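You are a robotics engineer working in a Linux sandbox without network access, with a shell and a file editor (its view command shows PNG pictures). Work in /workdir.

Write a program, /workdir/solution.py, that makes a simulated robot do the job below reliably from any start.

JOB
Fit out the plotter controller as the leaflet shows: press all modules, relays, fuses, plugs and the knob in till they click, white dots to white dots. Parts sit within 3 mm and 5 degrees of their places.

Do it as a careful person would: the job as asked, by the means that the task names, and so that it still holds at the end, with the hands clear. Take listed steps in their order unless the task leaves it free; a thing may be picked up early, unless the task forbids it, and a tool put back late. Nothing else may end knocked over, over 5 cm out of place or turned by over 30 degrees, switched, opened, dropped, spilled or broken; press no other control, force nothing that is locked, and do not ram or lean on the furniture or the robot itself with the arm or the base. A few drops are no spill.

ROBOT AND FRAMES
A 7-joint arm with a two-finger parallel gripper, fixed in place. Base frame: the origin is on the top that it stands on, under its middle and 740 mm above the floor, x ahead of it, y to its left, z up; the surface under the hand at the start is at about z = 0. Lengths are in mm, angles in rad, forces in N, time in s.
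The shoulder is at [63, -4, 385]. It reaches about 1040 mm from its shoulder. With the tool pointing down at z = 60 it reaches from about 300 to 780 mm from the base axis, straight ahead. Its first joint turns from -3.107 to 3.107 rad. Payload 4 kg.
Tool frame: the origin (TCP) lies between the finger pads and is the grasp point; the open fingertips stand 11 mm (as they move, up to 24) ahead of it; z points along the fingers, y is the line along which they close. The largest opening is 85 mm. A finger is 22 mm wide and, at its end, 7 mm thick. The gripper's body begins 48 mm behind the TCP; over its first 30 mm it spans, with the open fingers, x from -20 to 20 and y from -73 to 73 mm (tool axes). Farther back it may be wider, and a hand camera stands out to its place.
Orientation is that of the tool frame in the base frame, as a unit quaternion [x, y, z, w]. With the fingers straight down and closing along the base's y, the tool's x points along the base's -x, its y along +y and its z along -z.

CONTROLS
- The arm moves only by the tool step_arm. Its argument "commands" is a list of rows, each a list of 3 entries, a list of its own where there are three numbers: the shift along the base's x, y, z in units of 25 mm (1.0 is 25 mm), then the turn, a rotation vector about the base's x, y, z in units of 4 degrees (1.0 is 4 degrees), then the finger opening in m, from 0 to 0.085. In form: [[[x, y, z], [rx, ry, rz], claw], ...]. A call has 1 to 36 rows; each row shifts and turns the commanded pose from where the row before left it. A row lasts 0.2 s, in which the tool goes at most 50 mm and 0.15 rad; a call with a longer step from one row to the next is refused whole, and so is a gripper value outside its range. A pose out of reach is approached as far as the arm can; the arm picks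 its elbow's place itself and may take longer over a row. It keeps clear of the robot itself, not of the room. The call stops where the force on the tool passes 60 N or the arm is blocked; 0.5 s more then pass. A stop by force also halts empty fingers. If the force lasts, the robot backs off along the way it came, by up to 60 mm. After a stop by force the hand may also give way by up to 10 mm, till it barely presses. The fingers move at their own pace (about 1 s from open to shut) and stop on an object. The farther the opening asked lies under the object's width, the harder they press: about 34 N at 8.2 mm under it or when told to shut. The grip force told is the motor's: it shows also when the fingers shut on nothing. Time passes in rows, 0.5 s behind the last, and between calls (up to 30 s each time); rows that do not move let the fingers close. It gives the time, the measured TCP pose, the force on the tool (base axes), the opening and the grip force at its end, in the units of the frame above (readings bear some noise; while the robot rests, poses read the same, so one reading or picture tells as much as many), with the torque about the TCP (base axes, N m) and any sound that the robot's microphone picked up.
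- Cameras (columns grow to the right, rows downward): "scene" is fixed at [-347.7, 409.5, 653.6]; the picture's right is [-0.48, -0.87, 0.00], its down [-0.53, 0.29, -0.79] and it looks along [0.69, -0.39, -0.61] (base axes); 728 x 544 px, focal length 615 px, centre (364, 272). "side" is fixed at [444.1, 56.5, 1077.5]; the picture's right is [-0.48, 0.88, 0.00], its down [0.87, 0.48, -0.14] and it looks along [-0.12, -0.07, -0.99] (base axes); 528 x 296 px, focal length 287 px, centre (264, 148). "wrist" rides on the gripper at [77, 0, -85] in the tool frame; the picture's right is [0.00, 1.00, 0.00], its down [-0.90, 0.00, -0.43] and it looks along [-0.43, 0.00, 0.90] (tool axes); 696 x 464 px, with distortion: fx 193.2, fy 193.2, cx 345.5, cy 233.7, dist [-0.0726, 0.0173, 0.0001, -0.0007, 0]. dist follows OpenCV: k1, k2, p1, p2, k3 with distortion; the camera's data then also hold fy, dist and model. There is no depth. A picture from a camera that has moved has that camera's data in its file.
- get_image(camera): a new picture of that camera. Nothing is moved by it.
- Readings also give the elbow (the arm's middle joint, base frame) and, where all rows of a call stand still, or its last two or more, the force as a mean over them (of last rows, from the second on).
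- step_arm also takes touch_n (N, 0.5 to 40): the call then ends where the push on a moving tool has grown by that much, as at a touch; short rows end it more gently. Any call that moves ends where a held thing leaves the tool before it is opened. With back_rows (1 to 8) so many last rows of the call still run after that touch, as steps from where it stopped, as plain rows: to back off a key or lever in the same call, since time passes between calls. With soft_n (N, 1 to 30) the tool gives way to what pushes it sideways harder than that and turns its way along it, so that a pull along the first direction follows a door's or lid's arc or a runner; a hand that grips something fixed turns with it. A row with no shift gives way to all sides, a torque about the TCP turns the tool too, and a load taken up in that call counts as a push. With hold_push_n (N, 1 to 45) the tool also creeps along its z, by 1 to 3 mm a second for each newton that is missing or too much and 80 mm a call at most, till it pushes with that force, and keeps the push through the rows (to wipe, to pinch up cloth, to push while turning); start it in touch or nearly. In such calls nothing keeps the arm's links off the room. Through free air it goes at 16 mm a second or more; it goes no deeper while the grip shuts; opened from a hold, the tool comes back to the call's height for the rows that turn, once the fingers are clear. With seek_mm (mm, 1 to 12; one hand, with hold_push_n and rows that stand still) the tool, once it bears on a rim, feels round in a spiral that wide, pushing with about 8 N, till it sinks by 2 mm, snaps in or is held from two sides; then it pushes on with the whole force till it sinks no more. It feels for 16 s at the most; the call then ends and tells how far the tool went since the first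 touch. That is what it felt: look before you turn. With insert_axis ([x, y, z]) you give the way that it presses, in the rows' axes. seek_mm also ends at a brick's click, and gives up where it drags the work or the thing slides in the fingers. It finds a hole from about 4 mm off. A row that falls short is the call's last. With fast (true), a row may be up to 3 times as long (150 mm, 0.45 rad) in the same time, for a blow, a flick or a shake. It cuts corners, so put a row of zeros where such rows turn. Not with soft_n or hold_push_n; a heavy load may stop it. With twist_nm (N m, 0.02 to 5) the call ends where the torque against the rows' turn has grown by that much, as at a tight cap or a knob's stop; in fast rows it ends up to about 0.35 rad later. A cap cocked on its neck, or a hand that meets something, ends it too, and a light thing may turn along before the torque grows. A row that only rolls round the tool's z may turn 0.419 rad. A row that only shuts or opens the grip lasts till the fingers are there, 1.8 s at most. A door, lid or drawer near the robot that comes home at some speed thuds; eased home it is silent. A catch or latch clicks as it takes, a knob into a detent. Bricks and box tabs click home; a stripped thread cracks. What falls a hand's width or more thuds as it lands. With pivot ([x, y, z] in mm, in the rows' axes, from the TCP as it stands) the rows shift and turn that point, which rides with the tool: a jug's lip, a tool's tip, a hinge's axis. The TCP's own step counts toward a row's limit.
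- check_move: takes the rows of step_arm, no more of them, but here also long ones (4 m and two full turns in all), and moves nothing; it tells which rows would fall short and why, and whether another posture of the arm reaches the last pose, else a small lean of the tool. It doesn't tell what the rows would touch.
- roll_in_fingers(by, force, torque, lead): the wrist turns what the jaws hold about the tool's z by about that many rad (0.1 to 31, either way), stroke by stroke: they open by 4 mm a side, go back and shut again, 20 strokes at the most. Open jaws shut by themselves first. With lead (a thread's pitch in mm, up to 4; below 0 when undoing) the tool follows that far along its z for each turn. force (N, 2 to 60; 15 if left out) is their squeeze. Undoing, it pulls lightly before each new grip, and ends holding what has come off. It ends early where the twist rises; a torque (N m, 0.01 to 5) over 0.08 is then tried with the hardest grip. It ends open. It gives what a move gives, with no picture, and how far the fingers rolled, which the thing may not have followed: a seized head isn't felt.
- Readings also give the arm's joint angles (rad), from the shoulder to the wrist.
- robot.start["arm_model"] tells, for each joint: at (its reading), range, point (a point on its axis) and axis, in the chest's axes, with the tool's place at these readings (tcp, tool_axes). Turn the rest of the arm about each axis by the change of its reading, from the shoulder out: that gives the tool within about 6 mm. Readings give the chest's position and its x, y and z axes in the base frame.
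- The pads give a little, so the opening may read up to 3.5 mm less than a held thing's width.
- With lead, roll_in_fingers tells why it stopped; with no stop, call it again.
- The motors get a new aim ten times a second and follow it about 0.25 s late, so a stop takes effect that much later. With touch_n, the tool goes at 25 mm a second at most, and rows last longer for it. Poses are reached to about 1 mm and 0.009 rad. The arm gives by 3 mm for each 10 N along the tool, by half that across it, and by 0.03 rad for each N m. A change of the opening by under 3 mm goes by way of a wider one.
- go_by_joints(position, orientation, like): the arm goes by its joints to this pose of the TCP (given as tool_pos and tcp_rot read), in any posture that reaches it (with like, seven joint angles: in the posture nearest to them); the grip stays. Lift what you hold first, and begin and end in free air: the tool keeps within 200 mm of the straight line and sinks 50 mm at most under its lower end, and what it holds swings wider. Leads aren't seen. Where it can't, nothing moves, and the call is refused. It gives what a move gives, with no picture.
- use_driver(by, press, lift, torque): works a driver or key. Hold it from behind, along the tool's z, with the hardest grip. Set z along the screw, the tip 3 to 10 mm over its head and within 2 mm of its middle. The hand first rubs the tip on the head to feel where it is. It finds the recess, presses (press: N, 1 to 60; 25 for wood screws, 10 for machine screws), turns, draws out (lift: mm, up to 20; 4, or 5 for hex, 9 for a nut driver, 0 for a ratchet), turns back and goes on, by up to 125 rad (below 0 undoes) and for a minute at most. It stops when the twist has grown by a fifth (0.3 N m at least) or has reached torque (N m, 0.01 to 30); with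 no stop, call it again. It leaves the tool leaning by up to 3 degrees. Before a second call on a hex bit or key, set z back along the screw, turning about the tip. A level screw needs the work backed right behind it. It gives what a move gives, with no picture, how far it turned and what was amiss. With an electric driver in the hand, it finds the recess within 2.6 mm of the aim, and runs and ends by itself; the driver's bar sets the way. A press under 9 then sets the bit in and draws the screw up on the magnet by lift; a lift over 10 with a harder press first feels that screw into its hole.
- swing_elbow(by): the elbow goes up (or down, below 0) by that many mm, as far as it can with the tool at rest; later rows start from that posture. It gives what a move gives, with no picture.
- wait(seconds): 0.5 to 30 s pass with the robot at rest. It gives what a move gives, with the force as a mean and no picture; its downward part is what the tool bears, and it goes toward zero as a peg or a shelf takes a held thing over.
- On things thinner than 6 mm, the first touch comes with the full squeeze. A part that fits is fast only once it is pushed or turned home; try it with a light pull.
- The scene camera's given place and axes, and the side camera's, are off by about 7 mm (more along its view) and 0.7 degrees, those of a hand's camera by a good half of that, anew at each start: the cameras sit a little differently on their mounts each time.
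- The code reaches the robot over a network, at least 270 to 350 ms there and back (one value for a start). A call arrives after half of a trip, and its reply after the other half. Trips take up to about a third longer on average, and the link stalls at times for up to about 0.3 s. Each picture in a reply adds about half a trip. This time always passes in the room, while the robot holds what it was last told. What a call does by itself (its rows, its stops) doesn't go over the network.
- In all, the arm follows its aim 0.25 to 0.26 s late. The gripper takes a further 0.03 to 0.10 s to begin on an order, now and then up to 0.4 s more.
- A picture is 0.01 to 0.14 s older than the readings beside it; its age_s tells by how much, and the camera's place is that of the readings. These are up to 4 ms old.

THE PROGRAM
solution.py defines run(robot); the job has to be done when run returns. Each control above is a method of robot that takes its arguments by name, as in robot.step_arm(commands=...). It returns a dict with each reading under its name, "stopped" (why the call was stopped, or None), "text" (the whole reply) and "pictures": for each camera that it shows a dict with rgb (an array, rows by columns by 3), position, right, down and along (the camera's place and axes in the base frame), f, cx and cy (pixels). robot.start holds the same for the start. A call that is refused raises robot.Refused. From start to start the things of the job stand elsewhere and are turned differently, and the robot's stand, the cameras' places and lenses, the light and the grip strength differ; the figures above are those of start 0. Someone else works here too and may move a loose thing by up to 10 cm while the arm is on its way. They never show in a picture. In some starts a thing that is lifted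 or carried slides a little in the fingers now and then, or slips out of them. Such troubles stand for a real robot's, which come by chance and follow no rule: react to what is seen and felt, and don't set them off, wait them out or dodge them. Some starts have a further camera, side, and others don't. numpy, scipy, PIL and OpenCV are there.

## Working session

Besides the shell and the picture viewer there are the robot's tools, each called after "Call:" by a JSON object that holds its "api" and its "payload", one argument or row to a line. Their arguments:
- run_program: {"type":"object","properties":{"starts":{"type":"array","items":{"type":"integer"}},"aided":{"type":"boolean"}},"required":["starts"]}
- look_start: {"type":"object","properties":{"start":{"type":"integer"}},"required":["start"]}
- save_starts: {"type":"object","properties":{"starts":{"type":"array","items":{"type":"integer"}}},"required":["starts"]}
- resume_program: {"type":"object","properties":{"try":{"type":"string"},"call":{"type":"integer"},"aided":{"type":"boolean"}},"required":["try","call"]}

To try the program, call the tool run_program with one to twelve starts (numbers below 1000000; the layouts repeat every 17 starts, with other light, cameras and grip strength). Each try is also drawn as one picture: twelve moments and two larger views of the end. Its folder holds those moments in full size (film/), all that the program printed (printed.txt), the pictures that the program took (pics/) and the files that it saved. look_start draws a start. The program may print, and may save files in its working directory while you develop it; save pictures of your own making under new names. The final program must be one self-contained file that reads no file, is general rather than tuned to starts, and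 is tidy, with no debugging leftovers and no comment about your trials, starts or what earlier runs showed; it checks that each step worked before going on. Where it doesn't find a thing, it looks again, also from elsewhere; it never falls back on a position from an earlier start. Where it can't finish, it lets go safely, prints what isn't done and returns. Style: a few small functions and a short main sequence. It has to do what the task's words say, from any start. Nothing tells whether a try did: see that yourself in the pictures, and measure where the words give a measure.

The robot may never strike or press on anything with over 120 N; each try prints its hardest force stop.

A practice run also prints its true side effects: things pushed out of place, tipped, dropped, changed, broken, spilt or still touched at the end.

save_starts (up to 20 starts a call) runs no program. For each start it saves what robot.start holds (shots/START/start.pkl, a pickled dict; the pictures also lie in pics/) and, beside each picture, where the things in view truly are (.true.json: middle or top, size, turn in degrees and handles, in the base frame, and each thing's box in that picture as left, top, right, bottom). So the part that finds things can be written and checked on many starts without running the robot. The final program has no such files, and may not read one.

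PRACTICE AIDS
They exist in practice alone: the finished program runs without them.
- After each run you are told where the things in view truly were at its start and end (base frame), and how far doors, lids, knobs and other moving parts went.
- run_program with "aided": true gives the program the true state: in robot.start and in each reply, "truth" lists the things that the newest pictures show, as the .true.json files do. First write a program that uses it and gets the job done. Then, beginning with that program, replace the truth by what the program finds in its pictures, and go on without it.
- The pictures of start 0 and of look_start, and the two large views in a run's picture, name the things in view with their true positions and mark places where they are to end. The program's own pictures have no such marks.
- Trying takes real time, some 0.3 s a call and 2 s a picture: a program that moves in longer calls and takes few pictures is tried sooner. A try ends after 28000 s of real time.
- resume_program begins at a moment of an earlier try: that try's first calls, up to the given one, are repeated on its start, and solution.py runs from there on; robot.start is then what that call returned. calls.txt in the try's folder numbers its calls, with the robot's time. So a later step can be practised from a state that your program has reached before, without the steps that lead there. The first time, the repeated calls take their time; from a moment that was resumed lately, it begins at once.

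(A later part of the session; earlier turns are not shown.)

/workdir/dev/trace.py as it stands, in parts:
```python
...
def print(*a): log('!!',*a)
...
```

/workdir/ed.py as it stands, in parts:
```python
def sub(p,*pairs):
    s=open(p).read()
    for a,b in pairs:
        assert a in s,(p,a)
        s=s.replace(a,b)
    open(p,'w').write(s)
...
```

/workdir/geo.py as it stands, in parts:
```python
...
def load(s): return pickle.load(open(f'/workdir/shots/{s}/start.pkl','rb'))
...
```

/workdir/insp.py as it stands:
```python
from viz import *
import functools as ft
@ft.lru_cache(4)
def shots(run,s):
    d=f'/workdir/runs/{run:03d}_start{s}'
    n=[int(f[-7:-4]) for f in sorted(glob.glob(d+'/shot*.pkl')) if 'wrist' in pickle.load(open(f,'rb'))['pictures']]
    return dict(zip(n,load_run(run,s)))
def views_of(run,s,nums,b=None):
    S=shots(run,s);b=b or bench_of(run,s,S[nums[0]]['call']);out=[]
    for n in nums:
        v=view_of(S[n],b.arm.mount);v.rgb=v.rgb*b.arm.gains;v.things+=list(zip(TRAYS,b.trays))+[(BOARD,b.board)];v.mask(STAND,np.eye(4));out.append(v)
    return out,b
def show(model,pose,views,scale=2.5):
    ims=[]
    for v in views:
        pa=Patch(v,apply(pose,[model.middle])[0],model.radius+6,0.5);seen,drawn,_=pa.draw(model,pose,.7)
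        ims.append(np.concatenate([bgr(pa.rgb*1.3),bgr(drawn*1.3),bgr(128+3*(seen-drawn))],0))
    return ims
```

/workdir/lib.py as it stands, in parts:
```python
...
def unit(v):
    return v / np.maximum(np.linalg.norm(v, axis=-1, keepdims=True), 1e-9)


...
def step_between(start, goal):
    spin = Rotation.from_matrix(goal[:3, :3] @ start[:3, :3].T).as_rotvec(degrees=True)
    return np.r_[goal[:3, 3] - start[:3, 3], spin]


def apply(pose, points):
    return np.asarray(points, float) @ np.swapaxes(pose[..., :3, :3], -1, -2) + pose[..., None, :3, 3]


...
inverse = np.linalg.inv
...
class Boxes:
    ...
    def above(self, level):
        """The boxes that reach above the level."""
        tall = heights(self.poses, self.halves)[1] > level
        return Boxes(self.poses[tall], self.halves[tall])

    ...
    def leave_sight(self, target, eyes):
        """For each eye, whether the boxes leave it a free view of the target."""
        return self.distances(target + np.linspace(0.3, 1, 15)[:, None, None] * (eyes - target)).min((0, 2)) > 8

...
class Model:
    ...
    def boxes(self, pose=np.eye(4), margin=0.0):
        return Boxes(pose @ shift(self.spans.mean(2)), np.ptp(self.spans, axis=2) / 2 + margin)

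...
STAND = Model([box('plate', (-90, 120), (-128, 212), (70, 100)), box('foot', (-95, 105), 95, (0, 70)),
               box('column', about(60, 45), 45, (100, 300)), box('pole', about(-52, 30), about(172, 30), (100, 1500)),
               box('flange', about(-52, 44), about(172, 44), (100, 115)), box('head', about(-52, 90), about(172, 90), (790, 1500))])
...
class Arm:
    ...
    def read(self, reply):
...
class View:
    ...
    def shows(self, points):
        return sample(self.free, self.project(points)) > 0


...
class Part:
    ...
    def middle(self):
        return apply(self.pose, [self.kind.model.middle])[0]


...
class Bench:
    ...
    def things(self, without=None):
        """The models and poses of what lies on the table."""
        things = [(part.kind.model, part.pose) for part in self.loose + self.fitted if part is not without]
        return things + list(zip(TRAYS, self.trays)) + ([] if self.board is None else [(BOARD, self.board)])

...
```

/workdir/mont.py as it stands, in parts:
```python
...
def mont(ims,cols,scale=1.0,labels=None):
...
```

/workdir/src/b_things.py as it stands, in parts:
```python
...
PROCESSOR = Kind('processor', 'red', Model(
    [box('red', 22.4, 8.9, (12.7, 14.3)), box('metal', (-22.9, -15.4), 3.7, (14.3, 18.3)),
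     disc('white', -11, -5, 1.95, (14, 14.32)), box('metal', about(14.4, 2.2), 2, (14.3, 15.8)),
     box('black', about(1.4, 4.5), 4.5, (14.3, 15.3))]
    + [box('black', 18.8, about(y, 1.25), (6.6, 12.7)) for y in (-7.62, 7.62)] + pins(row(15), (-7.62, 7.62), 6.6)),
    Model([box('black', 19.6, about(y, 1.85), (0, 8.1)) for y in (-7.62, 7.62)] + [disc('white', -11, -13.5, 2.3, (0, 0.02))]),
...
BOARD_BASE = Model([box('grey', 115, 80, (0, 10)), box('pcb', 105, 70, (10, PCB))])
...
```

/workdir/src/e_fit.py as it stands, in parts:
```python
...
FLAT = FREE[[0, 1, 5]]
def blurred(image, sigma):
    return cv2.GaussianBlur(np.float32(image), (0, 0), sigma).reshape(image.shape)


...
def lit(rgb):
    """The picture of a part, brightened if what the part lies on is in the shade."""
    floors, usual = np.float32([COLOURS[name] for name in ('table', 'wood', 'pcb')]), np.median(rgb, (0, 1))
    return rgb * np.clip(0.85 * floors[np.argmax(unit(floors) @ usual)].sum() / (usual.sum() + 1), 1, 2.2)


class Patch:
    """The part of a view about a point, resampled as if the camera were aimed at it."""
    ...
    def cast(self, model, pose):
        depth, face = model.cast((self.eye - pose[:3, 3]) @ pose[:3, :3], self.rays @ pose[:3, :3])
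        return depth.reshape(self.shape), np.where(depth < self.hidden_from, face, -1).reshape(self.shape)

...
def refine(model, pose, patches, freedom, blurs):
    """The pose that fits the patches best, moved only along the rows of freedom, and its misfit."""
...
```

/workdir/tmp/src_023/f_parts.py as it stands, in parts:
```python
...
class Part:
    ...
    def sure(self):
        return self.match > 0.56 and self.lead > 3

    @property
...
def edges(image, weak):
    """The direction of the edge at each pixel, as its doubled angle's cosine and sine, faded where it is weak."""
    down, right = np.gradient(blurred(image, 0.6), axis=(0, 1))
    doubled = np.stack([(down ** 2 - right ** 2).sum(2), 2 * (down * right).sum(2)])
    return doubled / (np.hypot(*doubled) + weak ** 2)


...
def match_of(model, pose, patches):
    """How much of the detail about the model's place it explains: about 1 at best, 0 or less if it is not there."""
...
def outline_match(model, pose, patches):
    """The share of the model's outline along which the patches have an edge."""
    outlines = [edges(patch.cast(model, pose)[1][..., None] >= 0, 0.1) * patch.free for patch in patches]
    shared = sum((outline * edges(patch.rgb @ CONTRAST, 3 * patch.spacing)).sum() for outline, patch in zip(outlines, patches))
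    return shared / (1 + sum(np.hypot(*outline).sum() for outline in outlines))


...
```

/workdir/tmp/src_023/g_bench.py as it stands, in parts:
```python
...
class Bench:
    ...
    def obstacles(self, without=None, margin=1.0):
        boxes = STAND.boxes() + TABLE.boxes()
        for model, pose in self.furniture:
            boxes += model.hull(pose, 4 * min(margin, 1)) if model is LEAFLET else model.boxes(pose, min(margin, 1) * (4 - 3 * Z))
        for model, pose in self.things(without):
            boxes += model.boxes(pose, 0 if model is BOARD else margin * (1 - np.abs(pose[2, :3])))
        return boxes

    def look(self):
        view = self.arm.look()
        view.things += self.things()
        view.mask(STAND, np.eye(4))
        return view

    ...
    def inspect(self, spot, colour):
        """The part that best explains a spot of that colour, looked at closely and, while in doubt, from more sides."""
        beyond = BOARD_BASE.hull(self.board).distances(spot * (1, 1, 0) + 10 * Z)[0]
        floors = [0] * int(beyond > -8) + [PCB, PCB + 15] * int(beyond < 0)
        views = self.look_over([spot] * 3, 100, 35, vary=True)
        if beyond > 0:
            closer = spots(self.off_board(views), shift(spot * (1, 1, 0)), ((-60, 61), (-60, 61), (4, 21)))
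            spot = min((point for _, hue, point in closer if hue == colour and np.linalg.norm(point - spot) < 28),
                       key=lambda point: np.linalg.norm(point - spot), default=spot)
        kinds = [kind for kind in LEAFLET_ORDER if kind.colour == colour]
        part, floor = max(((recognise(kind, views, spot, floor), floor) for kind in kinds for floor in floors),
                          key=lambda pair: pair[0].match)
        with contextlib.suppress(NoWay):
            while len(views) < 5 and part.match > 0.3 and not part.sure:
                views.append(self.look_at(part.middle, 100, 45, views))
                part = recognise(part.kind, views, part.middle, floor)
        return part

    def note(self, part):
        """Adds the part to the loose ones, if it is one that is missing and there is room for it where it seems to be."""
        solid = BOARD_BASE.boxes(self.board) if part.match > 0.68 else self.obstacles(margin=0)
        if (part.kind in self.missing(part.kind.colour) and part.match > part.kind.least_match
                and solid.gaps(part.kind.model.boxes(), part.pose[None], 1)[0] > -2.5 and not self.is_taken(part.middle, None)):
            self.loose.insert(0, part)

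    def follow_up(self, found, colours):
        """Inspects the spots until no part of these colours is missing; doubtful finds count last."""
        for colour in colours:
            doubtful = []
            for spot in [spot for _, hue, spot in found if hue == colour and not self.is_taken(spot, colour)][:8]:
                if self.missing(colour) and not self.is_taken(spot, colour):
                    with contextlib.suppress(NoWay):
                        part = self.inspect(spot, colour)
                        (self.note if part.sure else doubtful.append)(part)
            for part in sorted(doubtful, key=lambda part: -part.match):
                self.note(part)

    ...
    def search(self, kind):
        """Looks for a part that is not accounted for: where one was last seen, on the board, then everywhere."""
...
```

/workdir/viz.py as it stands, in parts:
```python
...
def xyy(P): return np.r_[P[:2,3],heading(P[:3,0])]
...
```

View /workdir/tmp/a.png

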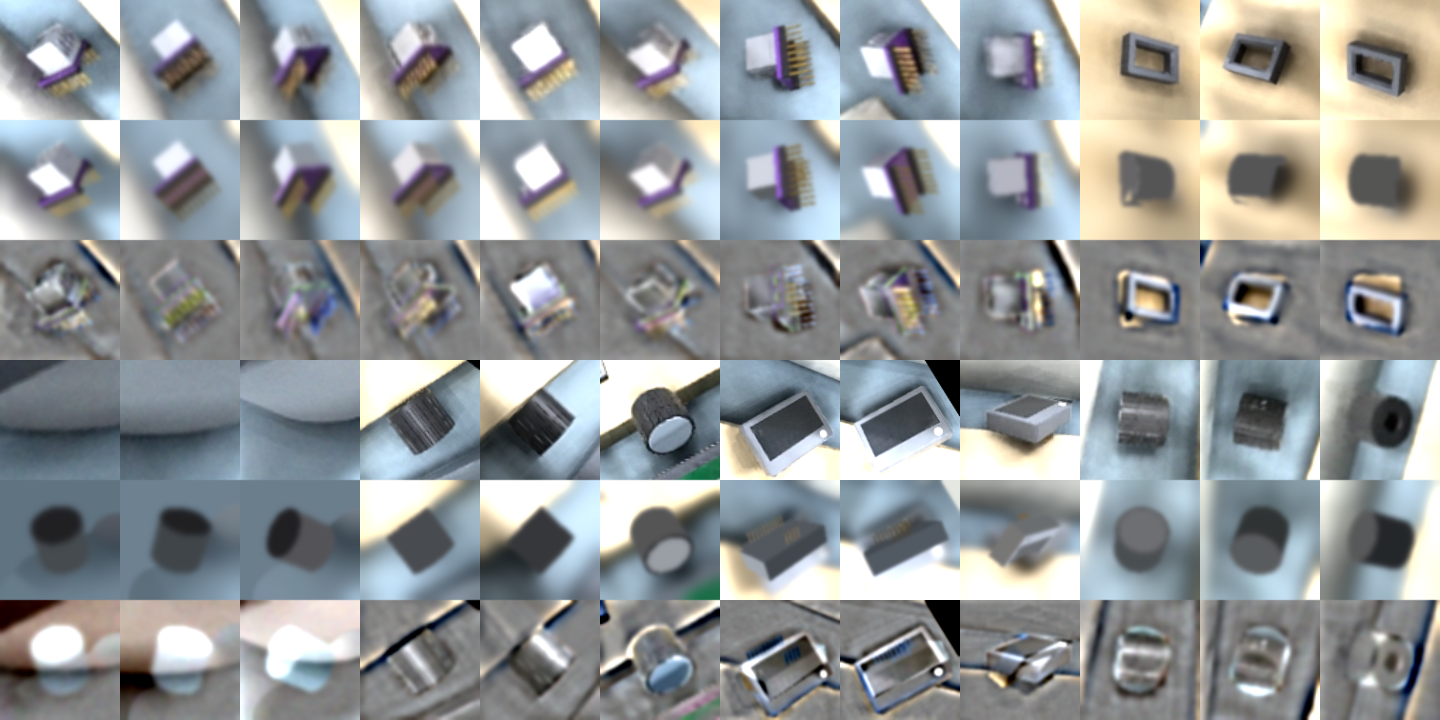

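```bash
cd /workdir; export OMP_NUM_THREADS=1 OPENBLAS_NUM_THREADS=1; pkill -f ev3.py; cat > p.py <<'EOF'
from ed import *
sub('src/e_fit.py',("np.median(rgb, (0, 1))\n    return rgb * np.clip(0.85 * floors[np.argmax(unit(floors) @ usual)].sum() / (usual.sum() + 1), 1, 2.2)",
 "np.percentile(rgb, 75, (0, 1))\n    return rgb * float(np.clip(0.85 * floors[np.argmax(unit(floors) @ usual)].sum() / (usual.sum() + 1), 1, 2.2))"))
sub('src/f_parts.py',
("""    outlines = [edges(patch.cast(model, pose)[1][..., None] >= 0, 0.1) * patch.free for patch in patches]
""","""    outlines = [edges(blurred(patch.cast(model, pose)[1][..., None] >= 0, 1.5) > 0.6, 0.1) * patch.free for patch in patches]
"""),
("The share of the model's outline along","The share of the model's outline, thin pins aside, along"),
("""        return self.match > 0.56 and self.lead > 3
""",'''        """Whether its pose is known well enough to fit it."""
        return self.plain or self.match > 0.3 and self.lead > 6

    @property
    def plain(self):
        """Whether there is no call for a further look."""
        return self.match > 0.56 and self.lead > 3
'''))
sub('src/g_bench.py',("part.match > 0.3 and not part.sure","part.match > 0.3 and not part.plain"),("self.note if part.sure","self.note if part.plain"),
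("solid = BOARD_BASE.boxes(self.board) if part.match > 0.68 else","solid = STAND.boxes() + BOARD_BASE.boxes(self.board) if part.match > 0.72 else"))
EOF
python3 p.py; python3 build.py
cat > ev4.py <<'EOF'
"""confirm on all pick views"""
from insp import *
import re
res=[]
for d in sorted(glob.glob('runs/02[1-9]_*'))[int(sys.argv[1])::2]:
    run,s=map(int,re.findall(r'\d+',d));L=open(d+'/log.txt').read().splitlines()
    for i,l in enumerate(L):
        if l.startswith('== '): mid=np.array(re.match(r'== [a-z ]+ \[(.*?)\]',l)[1].split(),float)
        if re.search(r'shot \d+ (pick|drag)',l):
            n=int(l.split()[2]);(v,),b=views_of(run,s,[n]);p=min(b.loose,key=lambda p:np.linalg.norm(p.middle-mid));model=p.kind.model
            if not b.obstacles().above(50).leave_sight(p.middle,v.camera[None,:3,3])[0]: continue
            P=[Patch(v,p.middle,model.radius+8,.5)];f,_=refine(model,p.pose,P,FLAT[:2],(1.5,1,1,.7,.7,.5))
            be,af=(match_of(model,e,P) for e in (p.pose,f));c=np.linalg.norm((f-p.pose)[:3,3]*np.clip(4*(af-be),.3,1));o=outline_match(model,f,P)
            bad='no longer' in L[i+1];res.append((af+o,c))
            if bad or af+o<.85 or c>1: print(run,s,n,p.kind.name,'FAILED' if bad else '',f'{be:.2f} {af:.2f} {o:.2f} sum {af+o:.2f} c {c:.1f}')
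print(len(res),np.percentile(res,(5,50,95),0))
EOF
(python3 ev4.py 0 > tmp/e0.txt &); python3 ev4.py 1 > tmp/e1.txt; sleep 8; cat tmp/e0.txt tmp/e1.txt
```

```text
21 1000 95 red fuse FAILED 0.65 0.73 0.59 sum 1.33 c 3.3
21 1005 158 relay FAILED -0.69 -0.58 -0.02 sum -0.60 c 0.6
21 1013 79 driver  0.55 0.64 0.39 sum 1.03 c 1.1
21 1013 102 relay FAILED 0.54 0.62 0.72 sum 1.34 c 0.2
21 1015 172 yellow fuse  0.63 0.70 0.70 sum 1.40 c 2.2
22 1010 71 motor plug FAILED -0.21 0.03 -0.06 sum -0.03 c 2.6
22 1033 73 motor plug FAILED -0.62 -0.41 -0.10 sum -0.51 c 2.3
23 2006 154 display  0.00 0.00 0.00 sum 0.00 c 0.0
23 2008 108 driver FAILED 0.65 0.66 0.60 sum 1.26 c 0.0
23 2008 124 driver FAILED 0.68 0.69 0.58 sum 1.27 c 0.1
23 2008 169 driver FAILED 0.69 0.69 0.54 sum 1.23 c 0.1
23 2008 178 driver FAILED 0.56 0.59 0.56 sum 1.16 c 0.1
23 2008 230 driver FAILED 0.65 0.67 0.52 sum 1.19 c 0.1
23 2008 239 driver FAILED 0.75 0.75 0.55 sum 1.30 c 0.0
23 2008 280 red fuse  0.67 0.85 0.80 sum 1.65 c 1.1
417 [[1.13 0.04]
 [1.53 0.13]
 [1.72 0.51]]
21 1008 134 knob  0.25 0.27 0.51 sum 0.78 c 0.5
21 1012 114 driver  0.53 0.50 0.32 sum 0.82 c 0.1
21 1016 137 processor  0.60 0.77 0.88 sum 1.65 c 1.4
21 1016 145 knob  0.58 0.84 0.74 sum 1.58 c 1.5
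22 1003 86 power plug  0.65 0.54 0.57 sum 1.11 c 1.3
22 1039 110 red fuse  0.50 0.66 0.78 sum 1.44 c 1.3
23 2001 76 motor plug FAILED -0.10 -0.17 -0.10 sum -0.27 c 0.3
23 2001 141 relay FAILED 0.77 0.79 0.52 sum 1.31 c 0.7
23 2003 100 red fuse  0.65 0.69 0.71 sum 1.39 c 1.1
23 2007 73 motor plug  0.63 0.60 0.50 sum 1.10 c 1.3
396 [[1.14 0.04]
 [1.53 0.13]
 [1.72 0.52]]
```

```bash
cd /workdir; for s in 2002 2003; do sed -n '/^== processor/,/++ fitted processor/p' runs/023_start$s/log.txt | awk '/^==/{p=1} /^!!/{print;p=0} p' | grep -v "g25.3  ->" | sed 's/; the commanded.*//; s/the force on the tool changed by as much as was asked/touch/; s/ t[0-9]*\/[0-9]*//' | cut -c1-210; done
```

```text
== processor [229.3 623.2  18.1] yaw 61.8 up [-0. -0.  1.] m 0.68 lead 28.7
  grasp True 1 ('17.8', array([-0.,  0., -1.]), array([-0.  ,  0.  ,  8.35])) 1.0
>> pick processor
    #539 go_b dq 0.02 q [ 1.03  0.99 -0.02  1.24 -0.13  1.06 -0.43]  -> [303.4, 498.5, 117.8] F [0.3, 0.1, -0.5] w 26.5 0.1
    #540 go_b dq 0.02 q [ 1.29  1.13 -0.02  1.01  0.02  1.   -0.24]  -> [229.9, 622.6, 86.3] F [-0.3, -0.3, 0.1] w 26.5 0.0
    #541 step d [  0.     0.   -20.25] g25.3 {'touch_n': 6} -> [229.6, 623.8, 66.9] F [-0.1, 0.5, 0.1] w 26.5 0.1
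    #542 shot 106 pick processor
  confirm [0.16 0.05]
    #543 step d [ -0.01  -0.36 -25.47] g25.3 {'touch_n': 6} -> [230.1, 623.2, 40.4] F [-0.34, -0.1, -0.14] w 26.5 0.1
    #546 step d [0. 0. 0.] g0.0  -> [229.3, 623.1, 42.0] F [0.11, -0.19, 0.72] w 18.2 36.2
    #547 step d [0. 0. 6.] g0.0  -> [228.8, 623.3, 47.1] F [0.0, 0.02, 0.07] w 18.2 36.0
    #548 step d [ 0.  0. 39.] g0.0  -> [229.9, 623.3, 87.0] F [-0.9, -0.1, -0.2] w 18.2 36.0
  held [ 0.28  0.   23.85]
>> press processor
    #549 go_b dq 0.05 q [ 1.16  0.98  0.04  1.31 -0.05  0.84 -2.66]  -> [305.5, 533.2, 99.5] F [-0.6, -0.3, 0.3] w 18.2 35.7
    #550 shot 107 press processor
  marks 15 [-0.02  0.1   0.01]
    #551 step d [  0.33   0.46 -35.4 ] g0.0 {'touch_n': 8} -> [306.1, 533.6, 64.3] F [-0.03, 0.1, 0.05] w 18.2 35.7
    #552 step d [  0.    0.  -18.2] g0.0 {'touch_n': 20} -> [305.7, 533.8, 59.4] F [-0.7, -0.1, 0.6] w 18.2 35.9 stopped in row 16: touch
    #553 step d [0. 0. 4.] g0.0  -> [305.9, 533.8, 63.9] F [0.7, 0.5, -0.9] w 18.2 35.5
    #554 step d [0. 0. 0.] g0.0 {'hold_push_n': 22, 'seek_mm': 4, 'insert_axis': [0, 0, -1]} -> [305.7, 533.4, 58.0] F [-0.53, -0.88, 7.67] w 18.2 35.7 the tool went since the first touch: [0.0, -1.1, -2.6]
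!! the processor did not click
== processor [200.3 460.4   9.1] yaw -59.7 up [ 0. -0.  1.] m 0.72 lead 29.3
  grasp True 1 ('17.8', array([ 0.,  0., -1.]), array([0.  , 0.  , 8.35])) 0.0
>> pick processor
    #580 go_b dq 0.03 q [ 1.35  0.9  -0.06  1.61  0.41  0.84  0.74]  -> [221.2, 447.2, 99.5] F [0.2, 0.5, 0.3] w 25.5 0.0
    #581 go_b dq 0.01 q [1.28 0.87 0.01 1.74 0.   0.54 0.82]  -> [200.3, 460.2, 77.6] F [0.0, 0.1, -0.4] w 25.5 0.0
    #582 step d [  0.    -0.   -20.25] g25.3 {'touch_n': 6} -> [200.5, 459.8, 57.2] F [-0.3, -0.4, 0.0] w 25.5 0.1
    #583 shot 114 pick processor
  confirm [0.04 0.09]
    #584 step d [ -0.07   0.49 -24.77] g25.3 {'touch_n': 6} -> [201.4, 460.5, 33.0] F [-0.12, 0.42, -0.21] w 25.5 0.0
    #591 step d [0. 0. 0.] g0.0  -> [200.5, 459.3, 33.1] F [-0.2, 0.24, -0.03] w 17.9 35.6
    #592 step d [0. 0. 6.] g0.0  -> [200.2, 460.0, 38.3] F [-0.05, -0.02, 0.1] w 17.9 35.1
    #593 step d [ 0.  0. 39.] g0.0  -> [199.1, 459.9, 77.8] F [0.6, -0.3, -0.7] w 17.9 35.9
  held [ 1.12  0.   23.95]
>> press processor
    #594 go_b dq 0.01 q [ 1.13  0.99 -0.01  1.3   0.01  0.85  0.44]  -> [305.7, 533.1, 99.2] F [-0.2, -1.0, -0.3] w 17.9 35.3
    #595 shot 115 press processor
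  marks 6 [0.42 0.49 0.14]
    #596 step d [  0.15  -0.84 -35.  ] g0.0 {'touch_n': 8} -> [304.5, 531.9, 64.0] F [-0.23, -0.18, -0.2] w 17.9 35.4
    #597 step d [0.81 0.22 0.12] g0.0  -> [305.3, 532.3, 63.9] F [0.8, -0.3, -0.2] w 17.9 35.5
    #598 step d [ 0.33 -0.02  0.18] g0.0  -> [306.4, 532.5, 64.6] F [-0.3, 0.8, 0.9] w 17.9 35.8
    #599 step d [-0.33 -0.14 -0.24] g0.0  -> [306.3, 532.5, 63.7] F [-0.1, 0.7, 0.7] w 17.9 35.6
    #600 step d [-0.27 -0.14  0.3 ] g0.0  -> [306.5, 532.5, 64.8] F [0.1, 0.6, 0.0] w 17.9 35.6
    #601 step d [-0.39 -0.14 -0.36] g0.0  -> [305.5, 532.4, 63.8] F [0.2, -0.1, -0.9] w 17.9 35.9
    #602 step d [ 0.21 -0.08  0.24] g0.0  -> [305.7, 531.3, 63.9] F [0.6, -0.3, 0.3] w 17.9 36.1
    #603 step d [  0.    0.  -18.2] g0.0 {'touch_n': 20} -> [305.7, 532.3, 59.4] F [-0.4, -0.9, 1.3] w 17.9 35.9 stopped in row 17: touch
    #604 step d [0. 0. 4.] g0.0  -> [305.8, 532.6, 64.0] F [0.6, -0.2, 0.2] w 17.9 35.8
    #605 step d [0. 0. 0.] g0.0 {'hold_push_n': 22, 'seek_mm': 4, 'insert_axis': [0, 0, -1]} -> [305.9, 531.9, 57.8] F [-0.79, -0.55, 7.7] w 17.9 36.0 the tool went since the first touch: [0.1, -1.0, -2.7]
!! the processor did not click
== processor [199.7 459.8   9.1] yaw -60.5 up [0. 0. 1.] m 0.77 lead 25.9
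  grasp True 1 ('17.8', array([-0.,  0., -1.]), array([-0.  ,  0.  ,  8.35])) 0.0
>> pick processor
    #630 go_b dq 0.02 q [ 1.1   0.78 -0.15  1.99 -0.02  0.08 -2.56]  -> [207.5, 475.4, 99.2] F [0.8, 0.2, 0.3] w 24.6 0.1
    #631 go_b dq 0.02 q [ 1.26  0.86 -0.01  1.75  0.02  0.53 -2.34]  -> [200.3, 459.6, 77.4] F [-0.8, -0.4, 0.2] w 24.6 0.1
    #632 step d [ -0.    -0.   -20.25] g25.3 {'touch_n': 6} -> [199.9, 458.9, 57.8] F [0.1, 0.0, -0.5] w 24.6 0.2
    #633 shot 122 pick processor
  confirm [ 0.05 -0.11]
    #634 step d [ -0.01   0.54 -25.37] g25.3 {'touch_n': 6} -> [199.9, 460.6, 32.7] F [0.01, 0.14, -0.42] w 24.6 0.1
    #639 step d [0. 0. 0.] g0.0  -> [199.8, 459.4, 32.5] F [-0.2, 0.0, -0.18] w 18.1 35.8
    #640 step d [0. 0. 6.] g0.0  -> [199.6, 459.1, 38.6] F [-0.21, -0.27, 0.07] w 18.1 35.5
    #641 step d [ 0.  0. 39.] g0.0  -> [199.9, 458.9, 77.8] F [0.2, 0.3, 0.5] w 18.1 36.1
  held [-0.24  0.   23.35]
>> press processor
    #642 go_b dq 0.03 q [ 1.15  0.99  0.03  1.3  -0.03  0.85 -2.68]  -> [306.6, 532.9, 99.4] F [0.4, -0.4, 0.4] w 18.1 35.8
    #643 shot 123 press processor
  marks 15 [ 0.07  0.16 -0.  ]
    #644 step d [ -0.76   0.23 -35.8 ] g0.0 {'touch_n': 8} -> [305.4, 532.9, 64.2] F [-0.2, 0.37, -0.16] w 18.1 35.9
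    #645 step d [ 0.26  0.14 -0.36] g0.0  -> [306.0, 532.7, 64.1] F [0.0, -1.0, 0.0] w 18.1 35.9
    #646 step d [-0.1   0.26 -0.3 ] g0.0  -> [305.4, 533.7, 63.6] F [0.4, -0.5, 1.0] w 18.1 36.1
    #647 step d [ 0.26 -0.34 -0.  ] g0.0  -> [305.2, 533.9, 63.6] F [0.5, 0.0, 0.4] w 18.1 35.7
    #648 step d [ 0.38 -0.46 -0.  ] g0.0  -> [306.4, 533.3, 63.8] F [-0.3, 1.3, 0.3] w 18.1 36.0
    #649 step d [-0.34 -0.1  -0.12] g0.0  -> [306.4, 533.3, 63.8] F [-0.2, 0.2, 0.2] w 18.1 35.9
    #650 step d [-0.34 -0.1  -0.12] g0.0  -> [305.3, 532.8, 62.6] F [0.2, 0.4, 0.1] w 18.1 35.6
    #651 step d [  0.    0.  -18.2] g0.0 {'touch_n': 20} -> [305.4, 533.2, 54.4] F [0.1, 0.3, 0.3] w 18.1 35.0 heard: snap stopped in row 20: touch
    #652 step d [0. 0. 0.] g24.6  -> [305.4, 533.2, 54.4] F [0.06, 0.25, 0.24] w 24.8 0.0
    #653 step d [ 0.  0. 45.] g24.6  -> [305.6, 533.6, 100.3] F [-0.2, 0.5, -0.5] w 24.8 0.0
++ fitted processor
== processor [284.8 764.8  18.2] yaw 19.7 up [ 0. -0.  1.] m 0.84 lead 39.6
  grasp True 1 ('17.8', array([ 0.5 ,  0.  , -0.87]), array([-6.61,  0.  , 13.91])) 1.0
>> pick processor
    #492 go_b dq 0.06 q [ 0.9   0.73 -0.22  2.16 -0.58 -0.21  0.52]  -> [289.7, 425.0, 116.3] F [0.6, 1.1, -0.2] w 25.0 0.1
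    #493 go_b dq 0.05 q [ 1.19  1.01 -0.1   1.23  0.12  0.64  1.52]  -> [274.6, 647.8, 114.4] F [-0.2, -1.2, 0.6] w 25.0 0.0
    #494 go_b dq 0.00 q [1.48 1.38 0.   0.54 0.55 1.05 1.77]  -> [267.8, 758.6, 88.3] F [0.1, -0.3, 0.8] w 25.0 0.1
    #495 step d [  0.     0.   -20.25] g25.3 {'touch_n': 6} -> [268.0, 758.5, 69.5] F [-0.1, -0.2, -0.8] w 25.0 0.1
    #496 shot 102 pick processor
  confirm [-0.06  0.06]
    #497 step d [ -0.55   0.13 -25.74] g25.3 {'touch_n': 6} -> [266.6, 759.0, 43.3] F [-0.43, 0.02, -0.08] w 25.0 0.1
    #501 step d [0. 0. 0.] g0.0  -> [267.4, 758.6, 43.9] F [0.02, -0.04, -0.27] w 17.8 20.9
    #502 step d [0. 0. 6.] g0.0  -> [267.5, 758.2, 50.1] F [0.28, 0.01, 0.09] w 17.8 20.9
    #503 step d [ 0.  0. 39.] g0.0  -> [268.2, 758.1, 88.9] F [0.3, -0.4, -1.1] w 17.8 21.0
  held [-3.2   0.   31.52]
>> press processor
    #504 go_b dq 0.02 q [1.42 1.25 0.02 0.65 0.32 1.4  1.01]  -> [255.4, 627.1, 121.1] F [0.5, 0.0, -1.0] w 17.8 20.5
    #505 go_b dq 0.01 q [ 1.29  1.25 -0.01  0.82  0.14  1.58  0.25]  -> [243.5, 494.7, 102.1] F [0.6, -1.1, 0.4] w 17.8 20.9
    #506 shot 103 press processor
  marks 9 [-0.3   0.37 -0.11]
    #507 step d [ -0.42  -0.01 -36.15] g0.0 {'touch_n': 8} -> [241.9, 494.1, 66.3] F [-0.1, -0.13, 0.05] w 17.8 21.6
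    #508 step d [ 0.71  0.36 -0.21] g0.0  -> [242.8, 494.9, 65.2] F [0.5, -0.2, 0.4] w 17.8 21.1
    #509 step d [ 0.17 -0.12  0.45] g0.0  -> [243.1, 495.4, 65.2] F [0.4, -0.1, 0.5] w 17.8 21.0
    #510 step d [-0.01 -0.42  0.45] g0.0  -> [243.8, 494.4, 66.2] F [-1.0, 0.4, -0.6] w 17.8 20.8
    #511 step d [-0.43  0.18 -0.15] g0.0  -> [243.8, 494.2, 66.1] F [-0.5, -0.2, 0.2] w 17.8 20.6
    #512 step d [-0.43  0.3  -0.09] g0.0  -> [242.9, 495.1, 66.0] F [1.2, 0.0, 0.1] w 17.8 20.8
    #513 step d [ 0.11 -0.24 -0.03] g0.0  -> [242.9, 495.1, 66.0] F [0.1, -0.5, 0.2] w 17.8 20.6
    #514 step d [  0.    0.  -18.2] g0.0 {'touch_n': 20} -> [243.0, 496.9, 56.3] F [-1.5, -0.4, 17.0] w 17.8 21.1
    #515 step d [0. 0. 4.] g0.0  -> [243.0, 496.9, 56.3] F [0.1, 0.6, 9.6] w 17.8 21.2
    #516 step d [0. 0. 0.] g0.0 {'hold_push_n': 22, 'seek_mm': 4, 'insert_axis': [0, 0, -1]} -> [243.2, 495.4, 56.1] F [0.03, 0.08, 7.89] w 17.8 20.5 the tool went since the first touch: [0.3, -1.4, -0.1]
!! the processor did not click
== processor [108.9 484.7   9.1] yaw -89.8 up [-0. -0.  1.] m 0.75 lead 25.9
  grasp True 1 ('17.8', array([ 0.,  0., -1.]), array([0.  , 0.  , 8.35])) 0.0
>> pick processor
    #545 go_b dq 0.01 q [ 1.41  0.85  0.03  1.68 -0.29  0.71 -0.04]  -> [93.6, 473.9, 101.3] F [-0.8, -0.2, 0.4] w 25.5 0.0
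    #546 go_b dq 0.02 q [ 1.48  0.87  0.01  1.72 -0.02  0.55  0.12]  -> [108.8, 484.2, 77.1] F [-0.1, 0.3, -0.5] w 25.5 0.0
    #547 step d [  0.     0.   -20.25] g25.3 {'touch_n': 6} -> [108.4, 484.3, 57.1] F [-0.5, -0.1, 0.2] w 25.5 0.1
    #548 shot 110 pick processor
  confirm [-0.03 -0.01]
    #549 step d [  0.43   0.09 -24.67] g25.3 {'touch_n': 6} -> [109.5, 484.7, 33.0] F [0.06, 0.05, 0.03] w 25.5 0.0
    #551 step d [0. 0. 0.] g0.0  -> [108.8, 484.2, 33.0] F [-0.36, 0.26, 0.33] w 18.1 20.7
    #552 step d [0. 0. 6.] g0.0  -> [108.7, 484.0, 38.0] F [0.04, -0.05, -0.15] w 18.1 20.8
    #553 step d [ 0.  0. 39.] g0.0  -> [109.3, 484.3, 78.2] F [-0.2, -0.5, -0.5] w 18.1 20.5
  held [ 0.44  0.   23.85]
>> press processor
    #554 go_b dq 0.04 q [ 1.18  0.86 -0.03  1.63  0.04  0.65  0.34]  -> [243.8, 476.2, 99.0] F [-0.6, 0.0, -0.5] w 18.1 20.6
    #555 shot 111 press processor
  marks 9 [-0.49  0.18 -0.17]
    #556 step d [ -0.71  -0.48 -34.9 ] g0.0 {'touch_n': 8} -> [242.5, 474.1, 65.1] F [0.0, -0.05, -0.09] w 18.1 20.0
    #557 step d [ 0.35  0.97 -0.6 ] g0.0  -> [242.6, 475.3, 63.8] F [-0.7, -0.4, 0.8] w 18.1 20.7
    #558 step d [0.29 0.25 0.18] g0.0  -> [243.4, 476.0, 63.8] F [-0.5, -0.7, 0.3] w 18.1 20.8
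    #559 step d [  0.    0.  -18.2] g0.0 {'touch_n': 20} -> [243.2, 476.1, 58.0] F [0.1, -0.4, 0.0] w 18.1 20.9 stopped in row 16: touch
    #560 step d [0. 0. 4.] g0.0  -> [243.1, 477.6, 63.3] F [-0.8, 0.1, -0.7] w 18.1 21.2
    #561 step d [0. 0. 0.] g0.0 {'hold_push_n': 22, 'seek_mm': 4, 'insert_axis': [0, 0, -1]} -> [243.1, 475.5, 54.8] F [-0.4, -1.76, 7.83] w 18.1 21.0 the tool went since the first touch: [-0.1, -1.9, -4.7] hea
    #562 step d [0. 0. 0.] g24.6  -> [243.1, 475.5, 54.7] F [-0.13, 0.5, -0.14] w 24.0 0.0
    #563 step d [ 0.  0. 45.] g24.6  -> [242.5, 475.3, 100.5] F [0.3, -0.2, -0.3] w 24.0 0.0
++ fitted processor
```

```bash
cd /workdir; cat > st.py <<'EOF'
import re,glob,numpy as np,collections,sys
np.set_printoptions(precision=1,suppress=True,linewidth=200)
R=collections.defaultdict(list)
for d in sorted(glob.glob(sys.argv[1])):
    L=open(d+'/log.txt').read().splitlines();kind=None
    for i,l in enumerate(L):
        if l.startswith('board '): B=np.array(re.search(r'\[(.*?)\]',l)[1].split(),float)
        if l.startswith('>> press'): kind=l[9:]
        if l.startswith('  grasp True') and 'array' in l: g=re.search(r'array\(\[(.*?)\]',l)[1].replace(' ','')
        if "'touch_n': 20" in l:
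            pos=lambda l:np.array(eval(re.search(r'-> (\[.*?\])',l)[1]))
            a=np.radians(B[2]);M=np.array([[np.cos(a),np.sin(a),0],[-np.sin(a),np.cos(a),0],[0,0,1]])
            j=next((j for j in range(i,i+4) if 'heard' in L[j]),None)
            went=re.search(r'first touch: (\[.*?\])',L[i+2])
            R[kind].append((d[5:],round(B[2]),None if j is None else j-i,pos(L[i-1])[2]-pos(l)[2],M@eval(went[1]) if went else None,g,M@eval(re.search(r'F (\[.*?\])',l)[1])))
for k,v in R.items():
    print(k,len(v),collections.Counter(x[2] for x in v))
    for x in v:
        if x[2]!=0: print('    ',x[0],x[1],x[2],f'{x[3]:.1f}',x[4],x[5])
EOF
python3 st.py 'runs/02[1-3]_*'
```

```text
motor plug 144 Counter({0: 143, 2: 1})
     023_start2000 6 2 0.9 [ 0.  -0.6 -5.7] 0.,0.5,-0.87
power plug 36 Counter({0: 36})
driver 143 Counter({0: 141, 2: 2})
     021_start1013 135 2 5.0 [-0.1 -2.7 -6.2] -0.,-0.,-1.
     023_start2001 -101 2 2.8 [-0.9 -2.1 -6.4] -0.,-0.,-1.
yellow fuse 35 Counter({0: 35})
red fuse 36 Counter({0: 36})
processor 41 Counter({0: 34, None: 5, 2: 2})
     021_start1000 -90 None 4.8 [-1.1 -0.7 -5.7] 0.5,0.,-0.87
     022_start1022 -90 None 5.7 [ 1.4  0.5 -2.3] 0.13,0.,-0.99
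     023_start2002 -90 None 4.9 [ 1.1 -0.  -2.6] -0.,0.,-1.
     023_start2002 -90 None 4.5 [ 1.   0.1 -2.7] 0.,0.,-1.
     023_start2003 -90 None 9.7 [ 1.4  0.3 -0.1] 0.5,0.,-0.87
     023_start2003 -90 2 5.8 [ 1.9 -0.1 -4.7] 0.,0.,-1.
     023_start2008 -90 2 3.6 [ 1.5  0.6 -5.5] 0.13,0.,-0.99
display 36 Counter({0: 34, 2: 2})
     021_start1012 -90 2 5.0 [ 2.4  0.8 -5.5] -0.38,0.,-0.92
     021_start1016 -90 2 3.0 [ 1.6  0.9 -5.3] -0.,0.,-1.
relay 72 Counter({0: 72})
knob 35 Counter({0: 35})
```

```bash
cd /workdir; export OMP_NUM_THREADS=1 OPENBLAS_NUM_THREADS=1; cat > e.py <<'EOF'
from insp import *
import re,collections
R=collections.defaultdict(list)
for d in sorted(glob.glob('runs/02[2-3]_*')):
    run,s=map(int,re.findall(r'\d+',d));L=open(d+'/log.txt').read().splitlines()
    N=[int(l.split()[2]) for l in L if re.search(r'shot \d+ press',l)]
    S=shots(run,s);VB=[views_of(run,s,[n]) for n in N];b=VB[-1][1]
    for i,p in enumerate(b.fitted):
        V=[v for (v,),bb in VB if len(bb.fitted)>i and v.shows(p.middle[None])[0] and np.linalg.norm(v.camera[:3,3]-p.middle)<210]
        for v in V: v.things=v.things[:4]+[(q.kind.model,q.pose) for q in b.fitted if q is not p]
        if len(V)<2: continue
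        P=[Patch(v,p.middle,p.kind.model.radius+6,.5) for v in V[:5]]
        f,_=refine(p.kind.model,p.pose,P,FLAT,(1,1,.7,.7,.5,.5))
        e=step_between(p.pose,f);e=np.r_[e[:3]@b.board[:3,:2],e[5]]
        R[p.kind.name,tuple(apply(inverse(b.board),[p.pose[:3,3]])[0,:2].round().tolist())].append(e)
        if p.kind is PROCESSOR: print(s,xyy(b.board).round(),e,len(V))
for k,v in sorted(R.items()): print(k,len(v),np.median(v,0),np.std(v,0))
EOF
python3 e.py; python3 - <<'EOF'
import json,glob
for t in json.load(open(glob.glob('/workdir/shots/0/**/*scene*.true.json',recursive=True)[0])):
    if 'process' in str(t): print(t)
EOF
```

```text
1003 [378.  95. -45.] [0.12 0.18 0.07] 2
1004 [ 350. -335. -180.] [-0.02  0.07 -0.1 ] 3
1009 [ 350. -335. -180.] [0.   0.31 0.22] 2
1010 [370. 200. -94.] [-0.5  -0.04  0.18] 2
1022 [335. 400. -90.] [-0.11 -0.21  0.05] 2
1025 [ 391.  -94. -136.] [-0.19  0.01 -0.24] 2
1029 [285. 400. -90.] [-0.3 -0.1  0.7] 3
2001 [ 459. -229. -101.] [ 0.16 -0.16 -0.02] 3
2002 [348. 457. -90.] [-0.36  0.03  0.42] 2
2003 [285. 400. -90.] [ 0.02  0.02 -0.3 ] 3
2005 [ 519.   46. -135.] [-1.12 -0.23  0.16] 3
2006 [379.  96. -45.] [ 0.03 -0.01 -0.01] 2
2007 [ 350. -335. -180.] [-0.1   0.31 -0.18] 3
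2008 [335. 400. -90.] [0.08 0.08 0.17] 3
2009 [ 450. -285.  180.] [-0.2   0.29 -0.03] 3
2011 [ 391.  -94. -136.] [-0.24  0.09 -0.35] 2
('display', (-18.0, -42.0)) 23 [-0.28  0.17  0.09] [0.3  0.31 0.49]
('driver', (-80.0, 10.0)) 23 [-0.07  0.02  0.16] [0.2  0.17 0.65]
('driver', (-38.0, 10.0)) 24 [-0.2   0.04  0.59] [0.21 0.16 0.7 ]
('driver', (4.0, 10.0)) 23 [-0.11 -0.05 -0.02] [0.14 0.13 0.77]
('driver', (46.0, 10.0)) 24 [-0.08 -0.08 -0.15] [0.14 0.16 0.59]
('motor plug', (-80.0, 54.0)) 24 [-0.18  0.06  0.08] [0.34 0.18 0.55]
('motor plug', (-38.0, 54.0)) 24 [-0.22  0.06  0.1 ] [0.27 0.16 0.55]
('motor plug', (4.0, 54.0)) 24 [-0.33 -0.02  0.08] [0.28 0.16 0.56]
('motor plug', (46.0, 54.0)) 24 [-0.35 -0.05  0.17] [0.21 0.16 0.71]
('power plug', (86.0, 54.0)) 24 [-0.11  0.07 -0.54] [0.23 0.21 0.77]
('processor', (-76.0, -42.0)) 16 [-0.11  0.02  0.02] [0.3  0.17 0.26]
('red fuse', (86.0, 22.0)) 22 [-0.22 -0.   -0.16] [0.34 0.23 0.78]
('relay', (56.0, -44.0)) 7 [-0.25 -0.15  0.11] [0.36 0.18 0.84]
('relay', (88.0, -44.0)) 9 [-0.04 -0.03 -0.38] [0.43 0.17 2.44]
('yellow fuse', (86.0, -10.0)) 24 [-0.22  0.28  0.13] [0.55 0.29 2.1 ]
```

```bash
cd /workdir; export OMP_NUM_THREADS=1 OPENBLAS_NUM_THREADS=1; cat > e.py <<'EOF'
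from insp import *
import re,collections
ims=[]
for d in sorted(glob.glob('runs/02[1-3]_*')):
    run,s=map(int,re.findall(r'\d+',d));L=open(d+'/log.txt').read().splitlines()
    for i,l in enumerate(L):
        if re.search(r'shot \d+ press processor',l):
            n=int(l.split()[2]);(v,),b=views_of(run,s,[n]);j=next(j for j in range(i,len(L)) if "'touch_n': 20" in L[j])
            if not b.arm.held: continue
            pose=v.tool@b.arm.held.pose;m=PROCESSOR.model
            P=[Patch(v,apply(pose,[m.middle])[0],m.radius+6,.5)]
            fr=np.array([np.r_[pose[:3,0],0,0,0],np.r_[pose[:3,1],0,0,0],np.r_[0,0,0,pose[:3,2]]])
            f,_=refine(m,pose,P,fr,(1,1,.7,.7,.5,.5));e=step_between(pose,f)
            print(s,round(xyy(b.board)[2]),'ok  ' if 'heard' in L[j] else 'FAIL',e[:3]@pose[:3,:2],e[5].round(1),'toolx',(b.arm.held.pose[0,0]).round(1),'dz',re.search(r'-> (\[.*?\]) F (\[.*?\])',L[j]).groups())
            if 'heard' not in L[j] or s==2002: ims+=show(m,pose,[v])
cv2.imwrite('tmp/a.png',mont(ims,8,1.3))
EOF
python3 e.py
```

```text
1000 -90 FAIL [-0.41  0.23] 0.5 toolx -0.9 dz ('[244.8, 496.5, 61.5]', '[0.0, 0.4, 0.8]')
1000 -90 ok   [-0.24 -0.03] -0.1 toolx -1.0 dz ('[242.8, 476.2, 55.8]', '[-0.3, 0.4, 1.6]')
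1002 -135 ok   [-0.19 -0.05] 0.5 toolx 1.0 dz ('[544.2, 129.8, 54.6]', '[0.1, -0.7, 0.8]')
1005 -90 ok   [0.11 0.07] 0.2 toolx -1.0 dz ('[292.7, 479.6, 55.5]', '[0.2, 0.6, 1.0]')
1006 180 ok   [0.79 0.43] -0.2 toolx 1.0 dz ('[526.1, -242.9, 56.4]', '[-0.9, 0.5, 0.9]')
1007 99 ok   [-0.19  0.01] 0.7 toolx 1.0 dz ('[491.8, -184.3, 54.4]', '[-0.7, 0.9, -0.1]')
1008 -135 ok   [-0.65  0.01] -0.3 toolx 1.0 dz ('[415.3, -11.0, 54.3]', '[-1.0, -0.7, -0.3]')
1011 0 ok   [-0.39 -0.19] -0.3 toolx -1.0 dz ('[218.4, 291.3, 54.1]', '[0.2, 0.7, 0.3]')
1012 -90 ok   [-0.17  0.24] 0.3 toolx -1.0 dz ('[242.7, 476.9, 53.9]', '[-0.3, 0.0, 0.2]')
1013 135 ok   [-0.28  0.27] 1.2 toolx -1.0 dz ('[440.4, 56.4, 54.4]', '[0.7, -0.5, 0.2]')
1014 6 ok   [0.91 0.03] -0.1 toolx 1.0 dz ('[257.8, 161.6, 55.0]', '[-0.6, 0.1, 0.6]')
1015 -101 ok   [-0.76  0.21] 0.5 toolx -1.0 dz ('[431.0, -146.4, 54.6]', '[0.1, -2.2, 1.1]')
1016 -89 ok   [-0.89 -0.14] 0.7 toolx 1.0 dz ('[305.3, 533.2, 54.2]', '[1.9, 2.0, -4.5]')
1001 -136 ok   [-0.57  0.03] 0.1 toolx -1.0 dz ('[394.1, 11.2, 54.1]', '[-1.5, 0.2, 0.1]')
1003 -45 ok   [ 0.47 -0.24] 0.3 toolx 1.0 dz ('[299.6, 114.8, 55.8]', '[-0.4, 0.5, 1.3]')
1004 -180 ok   [-0.42  0.08] -0.1 toolx -1.0 dz ('[422.7, -293.0, 55.7]', '[-1.1, 1.0, -0.3]')
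1009 -180 ok   [0.18 0.18] -0.1 toolx -1.0 dz ('[426.4, -293.0, 54.7]', '[1.3, 0.7, 0.4]')
1010 -94 ok   [ 0.01 -0.11] 0.2 toolx 1.0 dz ('[333.0, 279.2, 54.6]', '[0.5, 0.1, 0.9]')
1022 -90 FAIL [-0.5   0.01] -0.1 toolx -1.0 dz ('[292.8, 480.0, 59.8]', '[0.2, 0.2, -1.4]')
1022 -90 ok   [ 0.47 -0.09] -0.5 toolx -1.0 dz ('[292.7, 476.7, 54.7]', '[-2.3, -4.4, 18.1]')
1023 -180 ok   [-0.04 -0.09] 0.6 toolx 1.0 dz ('[526.4, -243.1, 54.5]', '[-5.0, 1.4, 17.7]')
1025 -136 ok   [ 0.15 -0.1 ] -0.1 toolx 1.0 dz ('[415.8, -10.7, 54.7]', '[1.1, -0.1, 0.6]')
1029 -90 ok   [-0.04  0.13] -0.1 toolx -1.0 dz ('[242.9, 476.6, 54.6]', '[1.0, -0.5, 0.6]')
1032 -101 ok   [0.48 0.31] -1.0 toolx 1.0 dz ('[430.9, -145.4, 54.7]', '[2.5, 0.2, 0.7]')
1033 -90 ok   [-0.45  0.07] -0.1 toolx 1.0 dz ('[305.8, 532.7, 54.8]', '[0.9, 3.1, -4.2]')
1039 -90 ok   [-0.45  0.08] 0.3 toolx -1.0 dz ('[292.8, 479.2, 55.4]', '[-1.0, -4.9, 16.7]')
2000 6 ok   [0.15 0.14] -0.1 toolx 1.0 dz ('[258.4, 161.6, 53.9]', '[-0.2, 0.6, 0.0]')
2001 -101 ok   [0.11 0.1 ] 0.4 toolx -1.0 dz ('[431.2, -146.1, 54.6]', '[-0.6, 0.3, 0.2]')
2002 -90 FAIL [-0.91 -0.08] 0.6 toolx 1.0 dz ('[305.7, 533.8, 59.4]', '[-0.7, -0.1, 0.6]')
2002 -90 FAIL [-0.41  0.15] 0.1 toolx -1.0 dz ('[305.7, 532.3, 59.4]', '[-0.4, -0.9, 1.3]')
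2002 -90 ok   [-0.65 -0.18] 0.4 toolx 1.0 dz ('[305.4, 533.2, 54.4]', '[0.1, 0.3, 0.3]')
2003 -90 FAIL [1.79 0.17] 1.0 toolx -0.9 dz ('[243.0, 496.9, 56.3]', '[-1.5, -0.4, 17.0]')
2003 -90 FAIL [-0.23 -0.21] -0.5 toolx -1.0 dz ('[243.2, 476.1, 58.0]', '[0.1, -0.4, 0.0]')
2004 -136 ok   [-0.51  0.15] 0.6 toolx -1.0 dz ('[395.1, 12.1, 53.8]', '[-0.1, 0.1, 0.5]')
2005 -135 ok   [-0.06  0.04] 0.6 toolx 1.0 dz ('[543.8, 129.7, 54.4]', '[-5.1, 0.6, 17.7]')
2006 -45 ok   [ 0.33 -0.17] 0.3 toolx 1.0 dz ('[299.8, 114.8, 55.8]', '[-0.7, 0.5, -0.7]')
2007 -180 ok   [-0.66  0.46] 0.1 toolx -1.0 dz ('[423.0, -292.9, 56.4]', '[0.3, -0.7, -0.6]')
2008 -90 FAIL [-0.44  0.1 ] 0.5 toolx -1.0 dz ('[293.1, 479.6, 60.7]', '[0.5, -0.9, 0.3]')
2009 180 ok   [-0.1 -0.1] 0.0 toolx 1.0 dz ('[525.9, -242.7, 54.3]', '[0.2, -1.2, 2.0]')
2010 99 ok   [-0.07  0.26] -0.1 toolx -1.0 dz ('[491.7, -183.7, 54.1]', '[0.9, 1.1, 0.6]')
2011 -136 ok   [-0.53  0.19] 0.3 toolx 1.0 dz ('[415.7, -10.6, 54.3]', '[0.5, 0.0, 0.6]')
```

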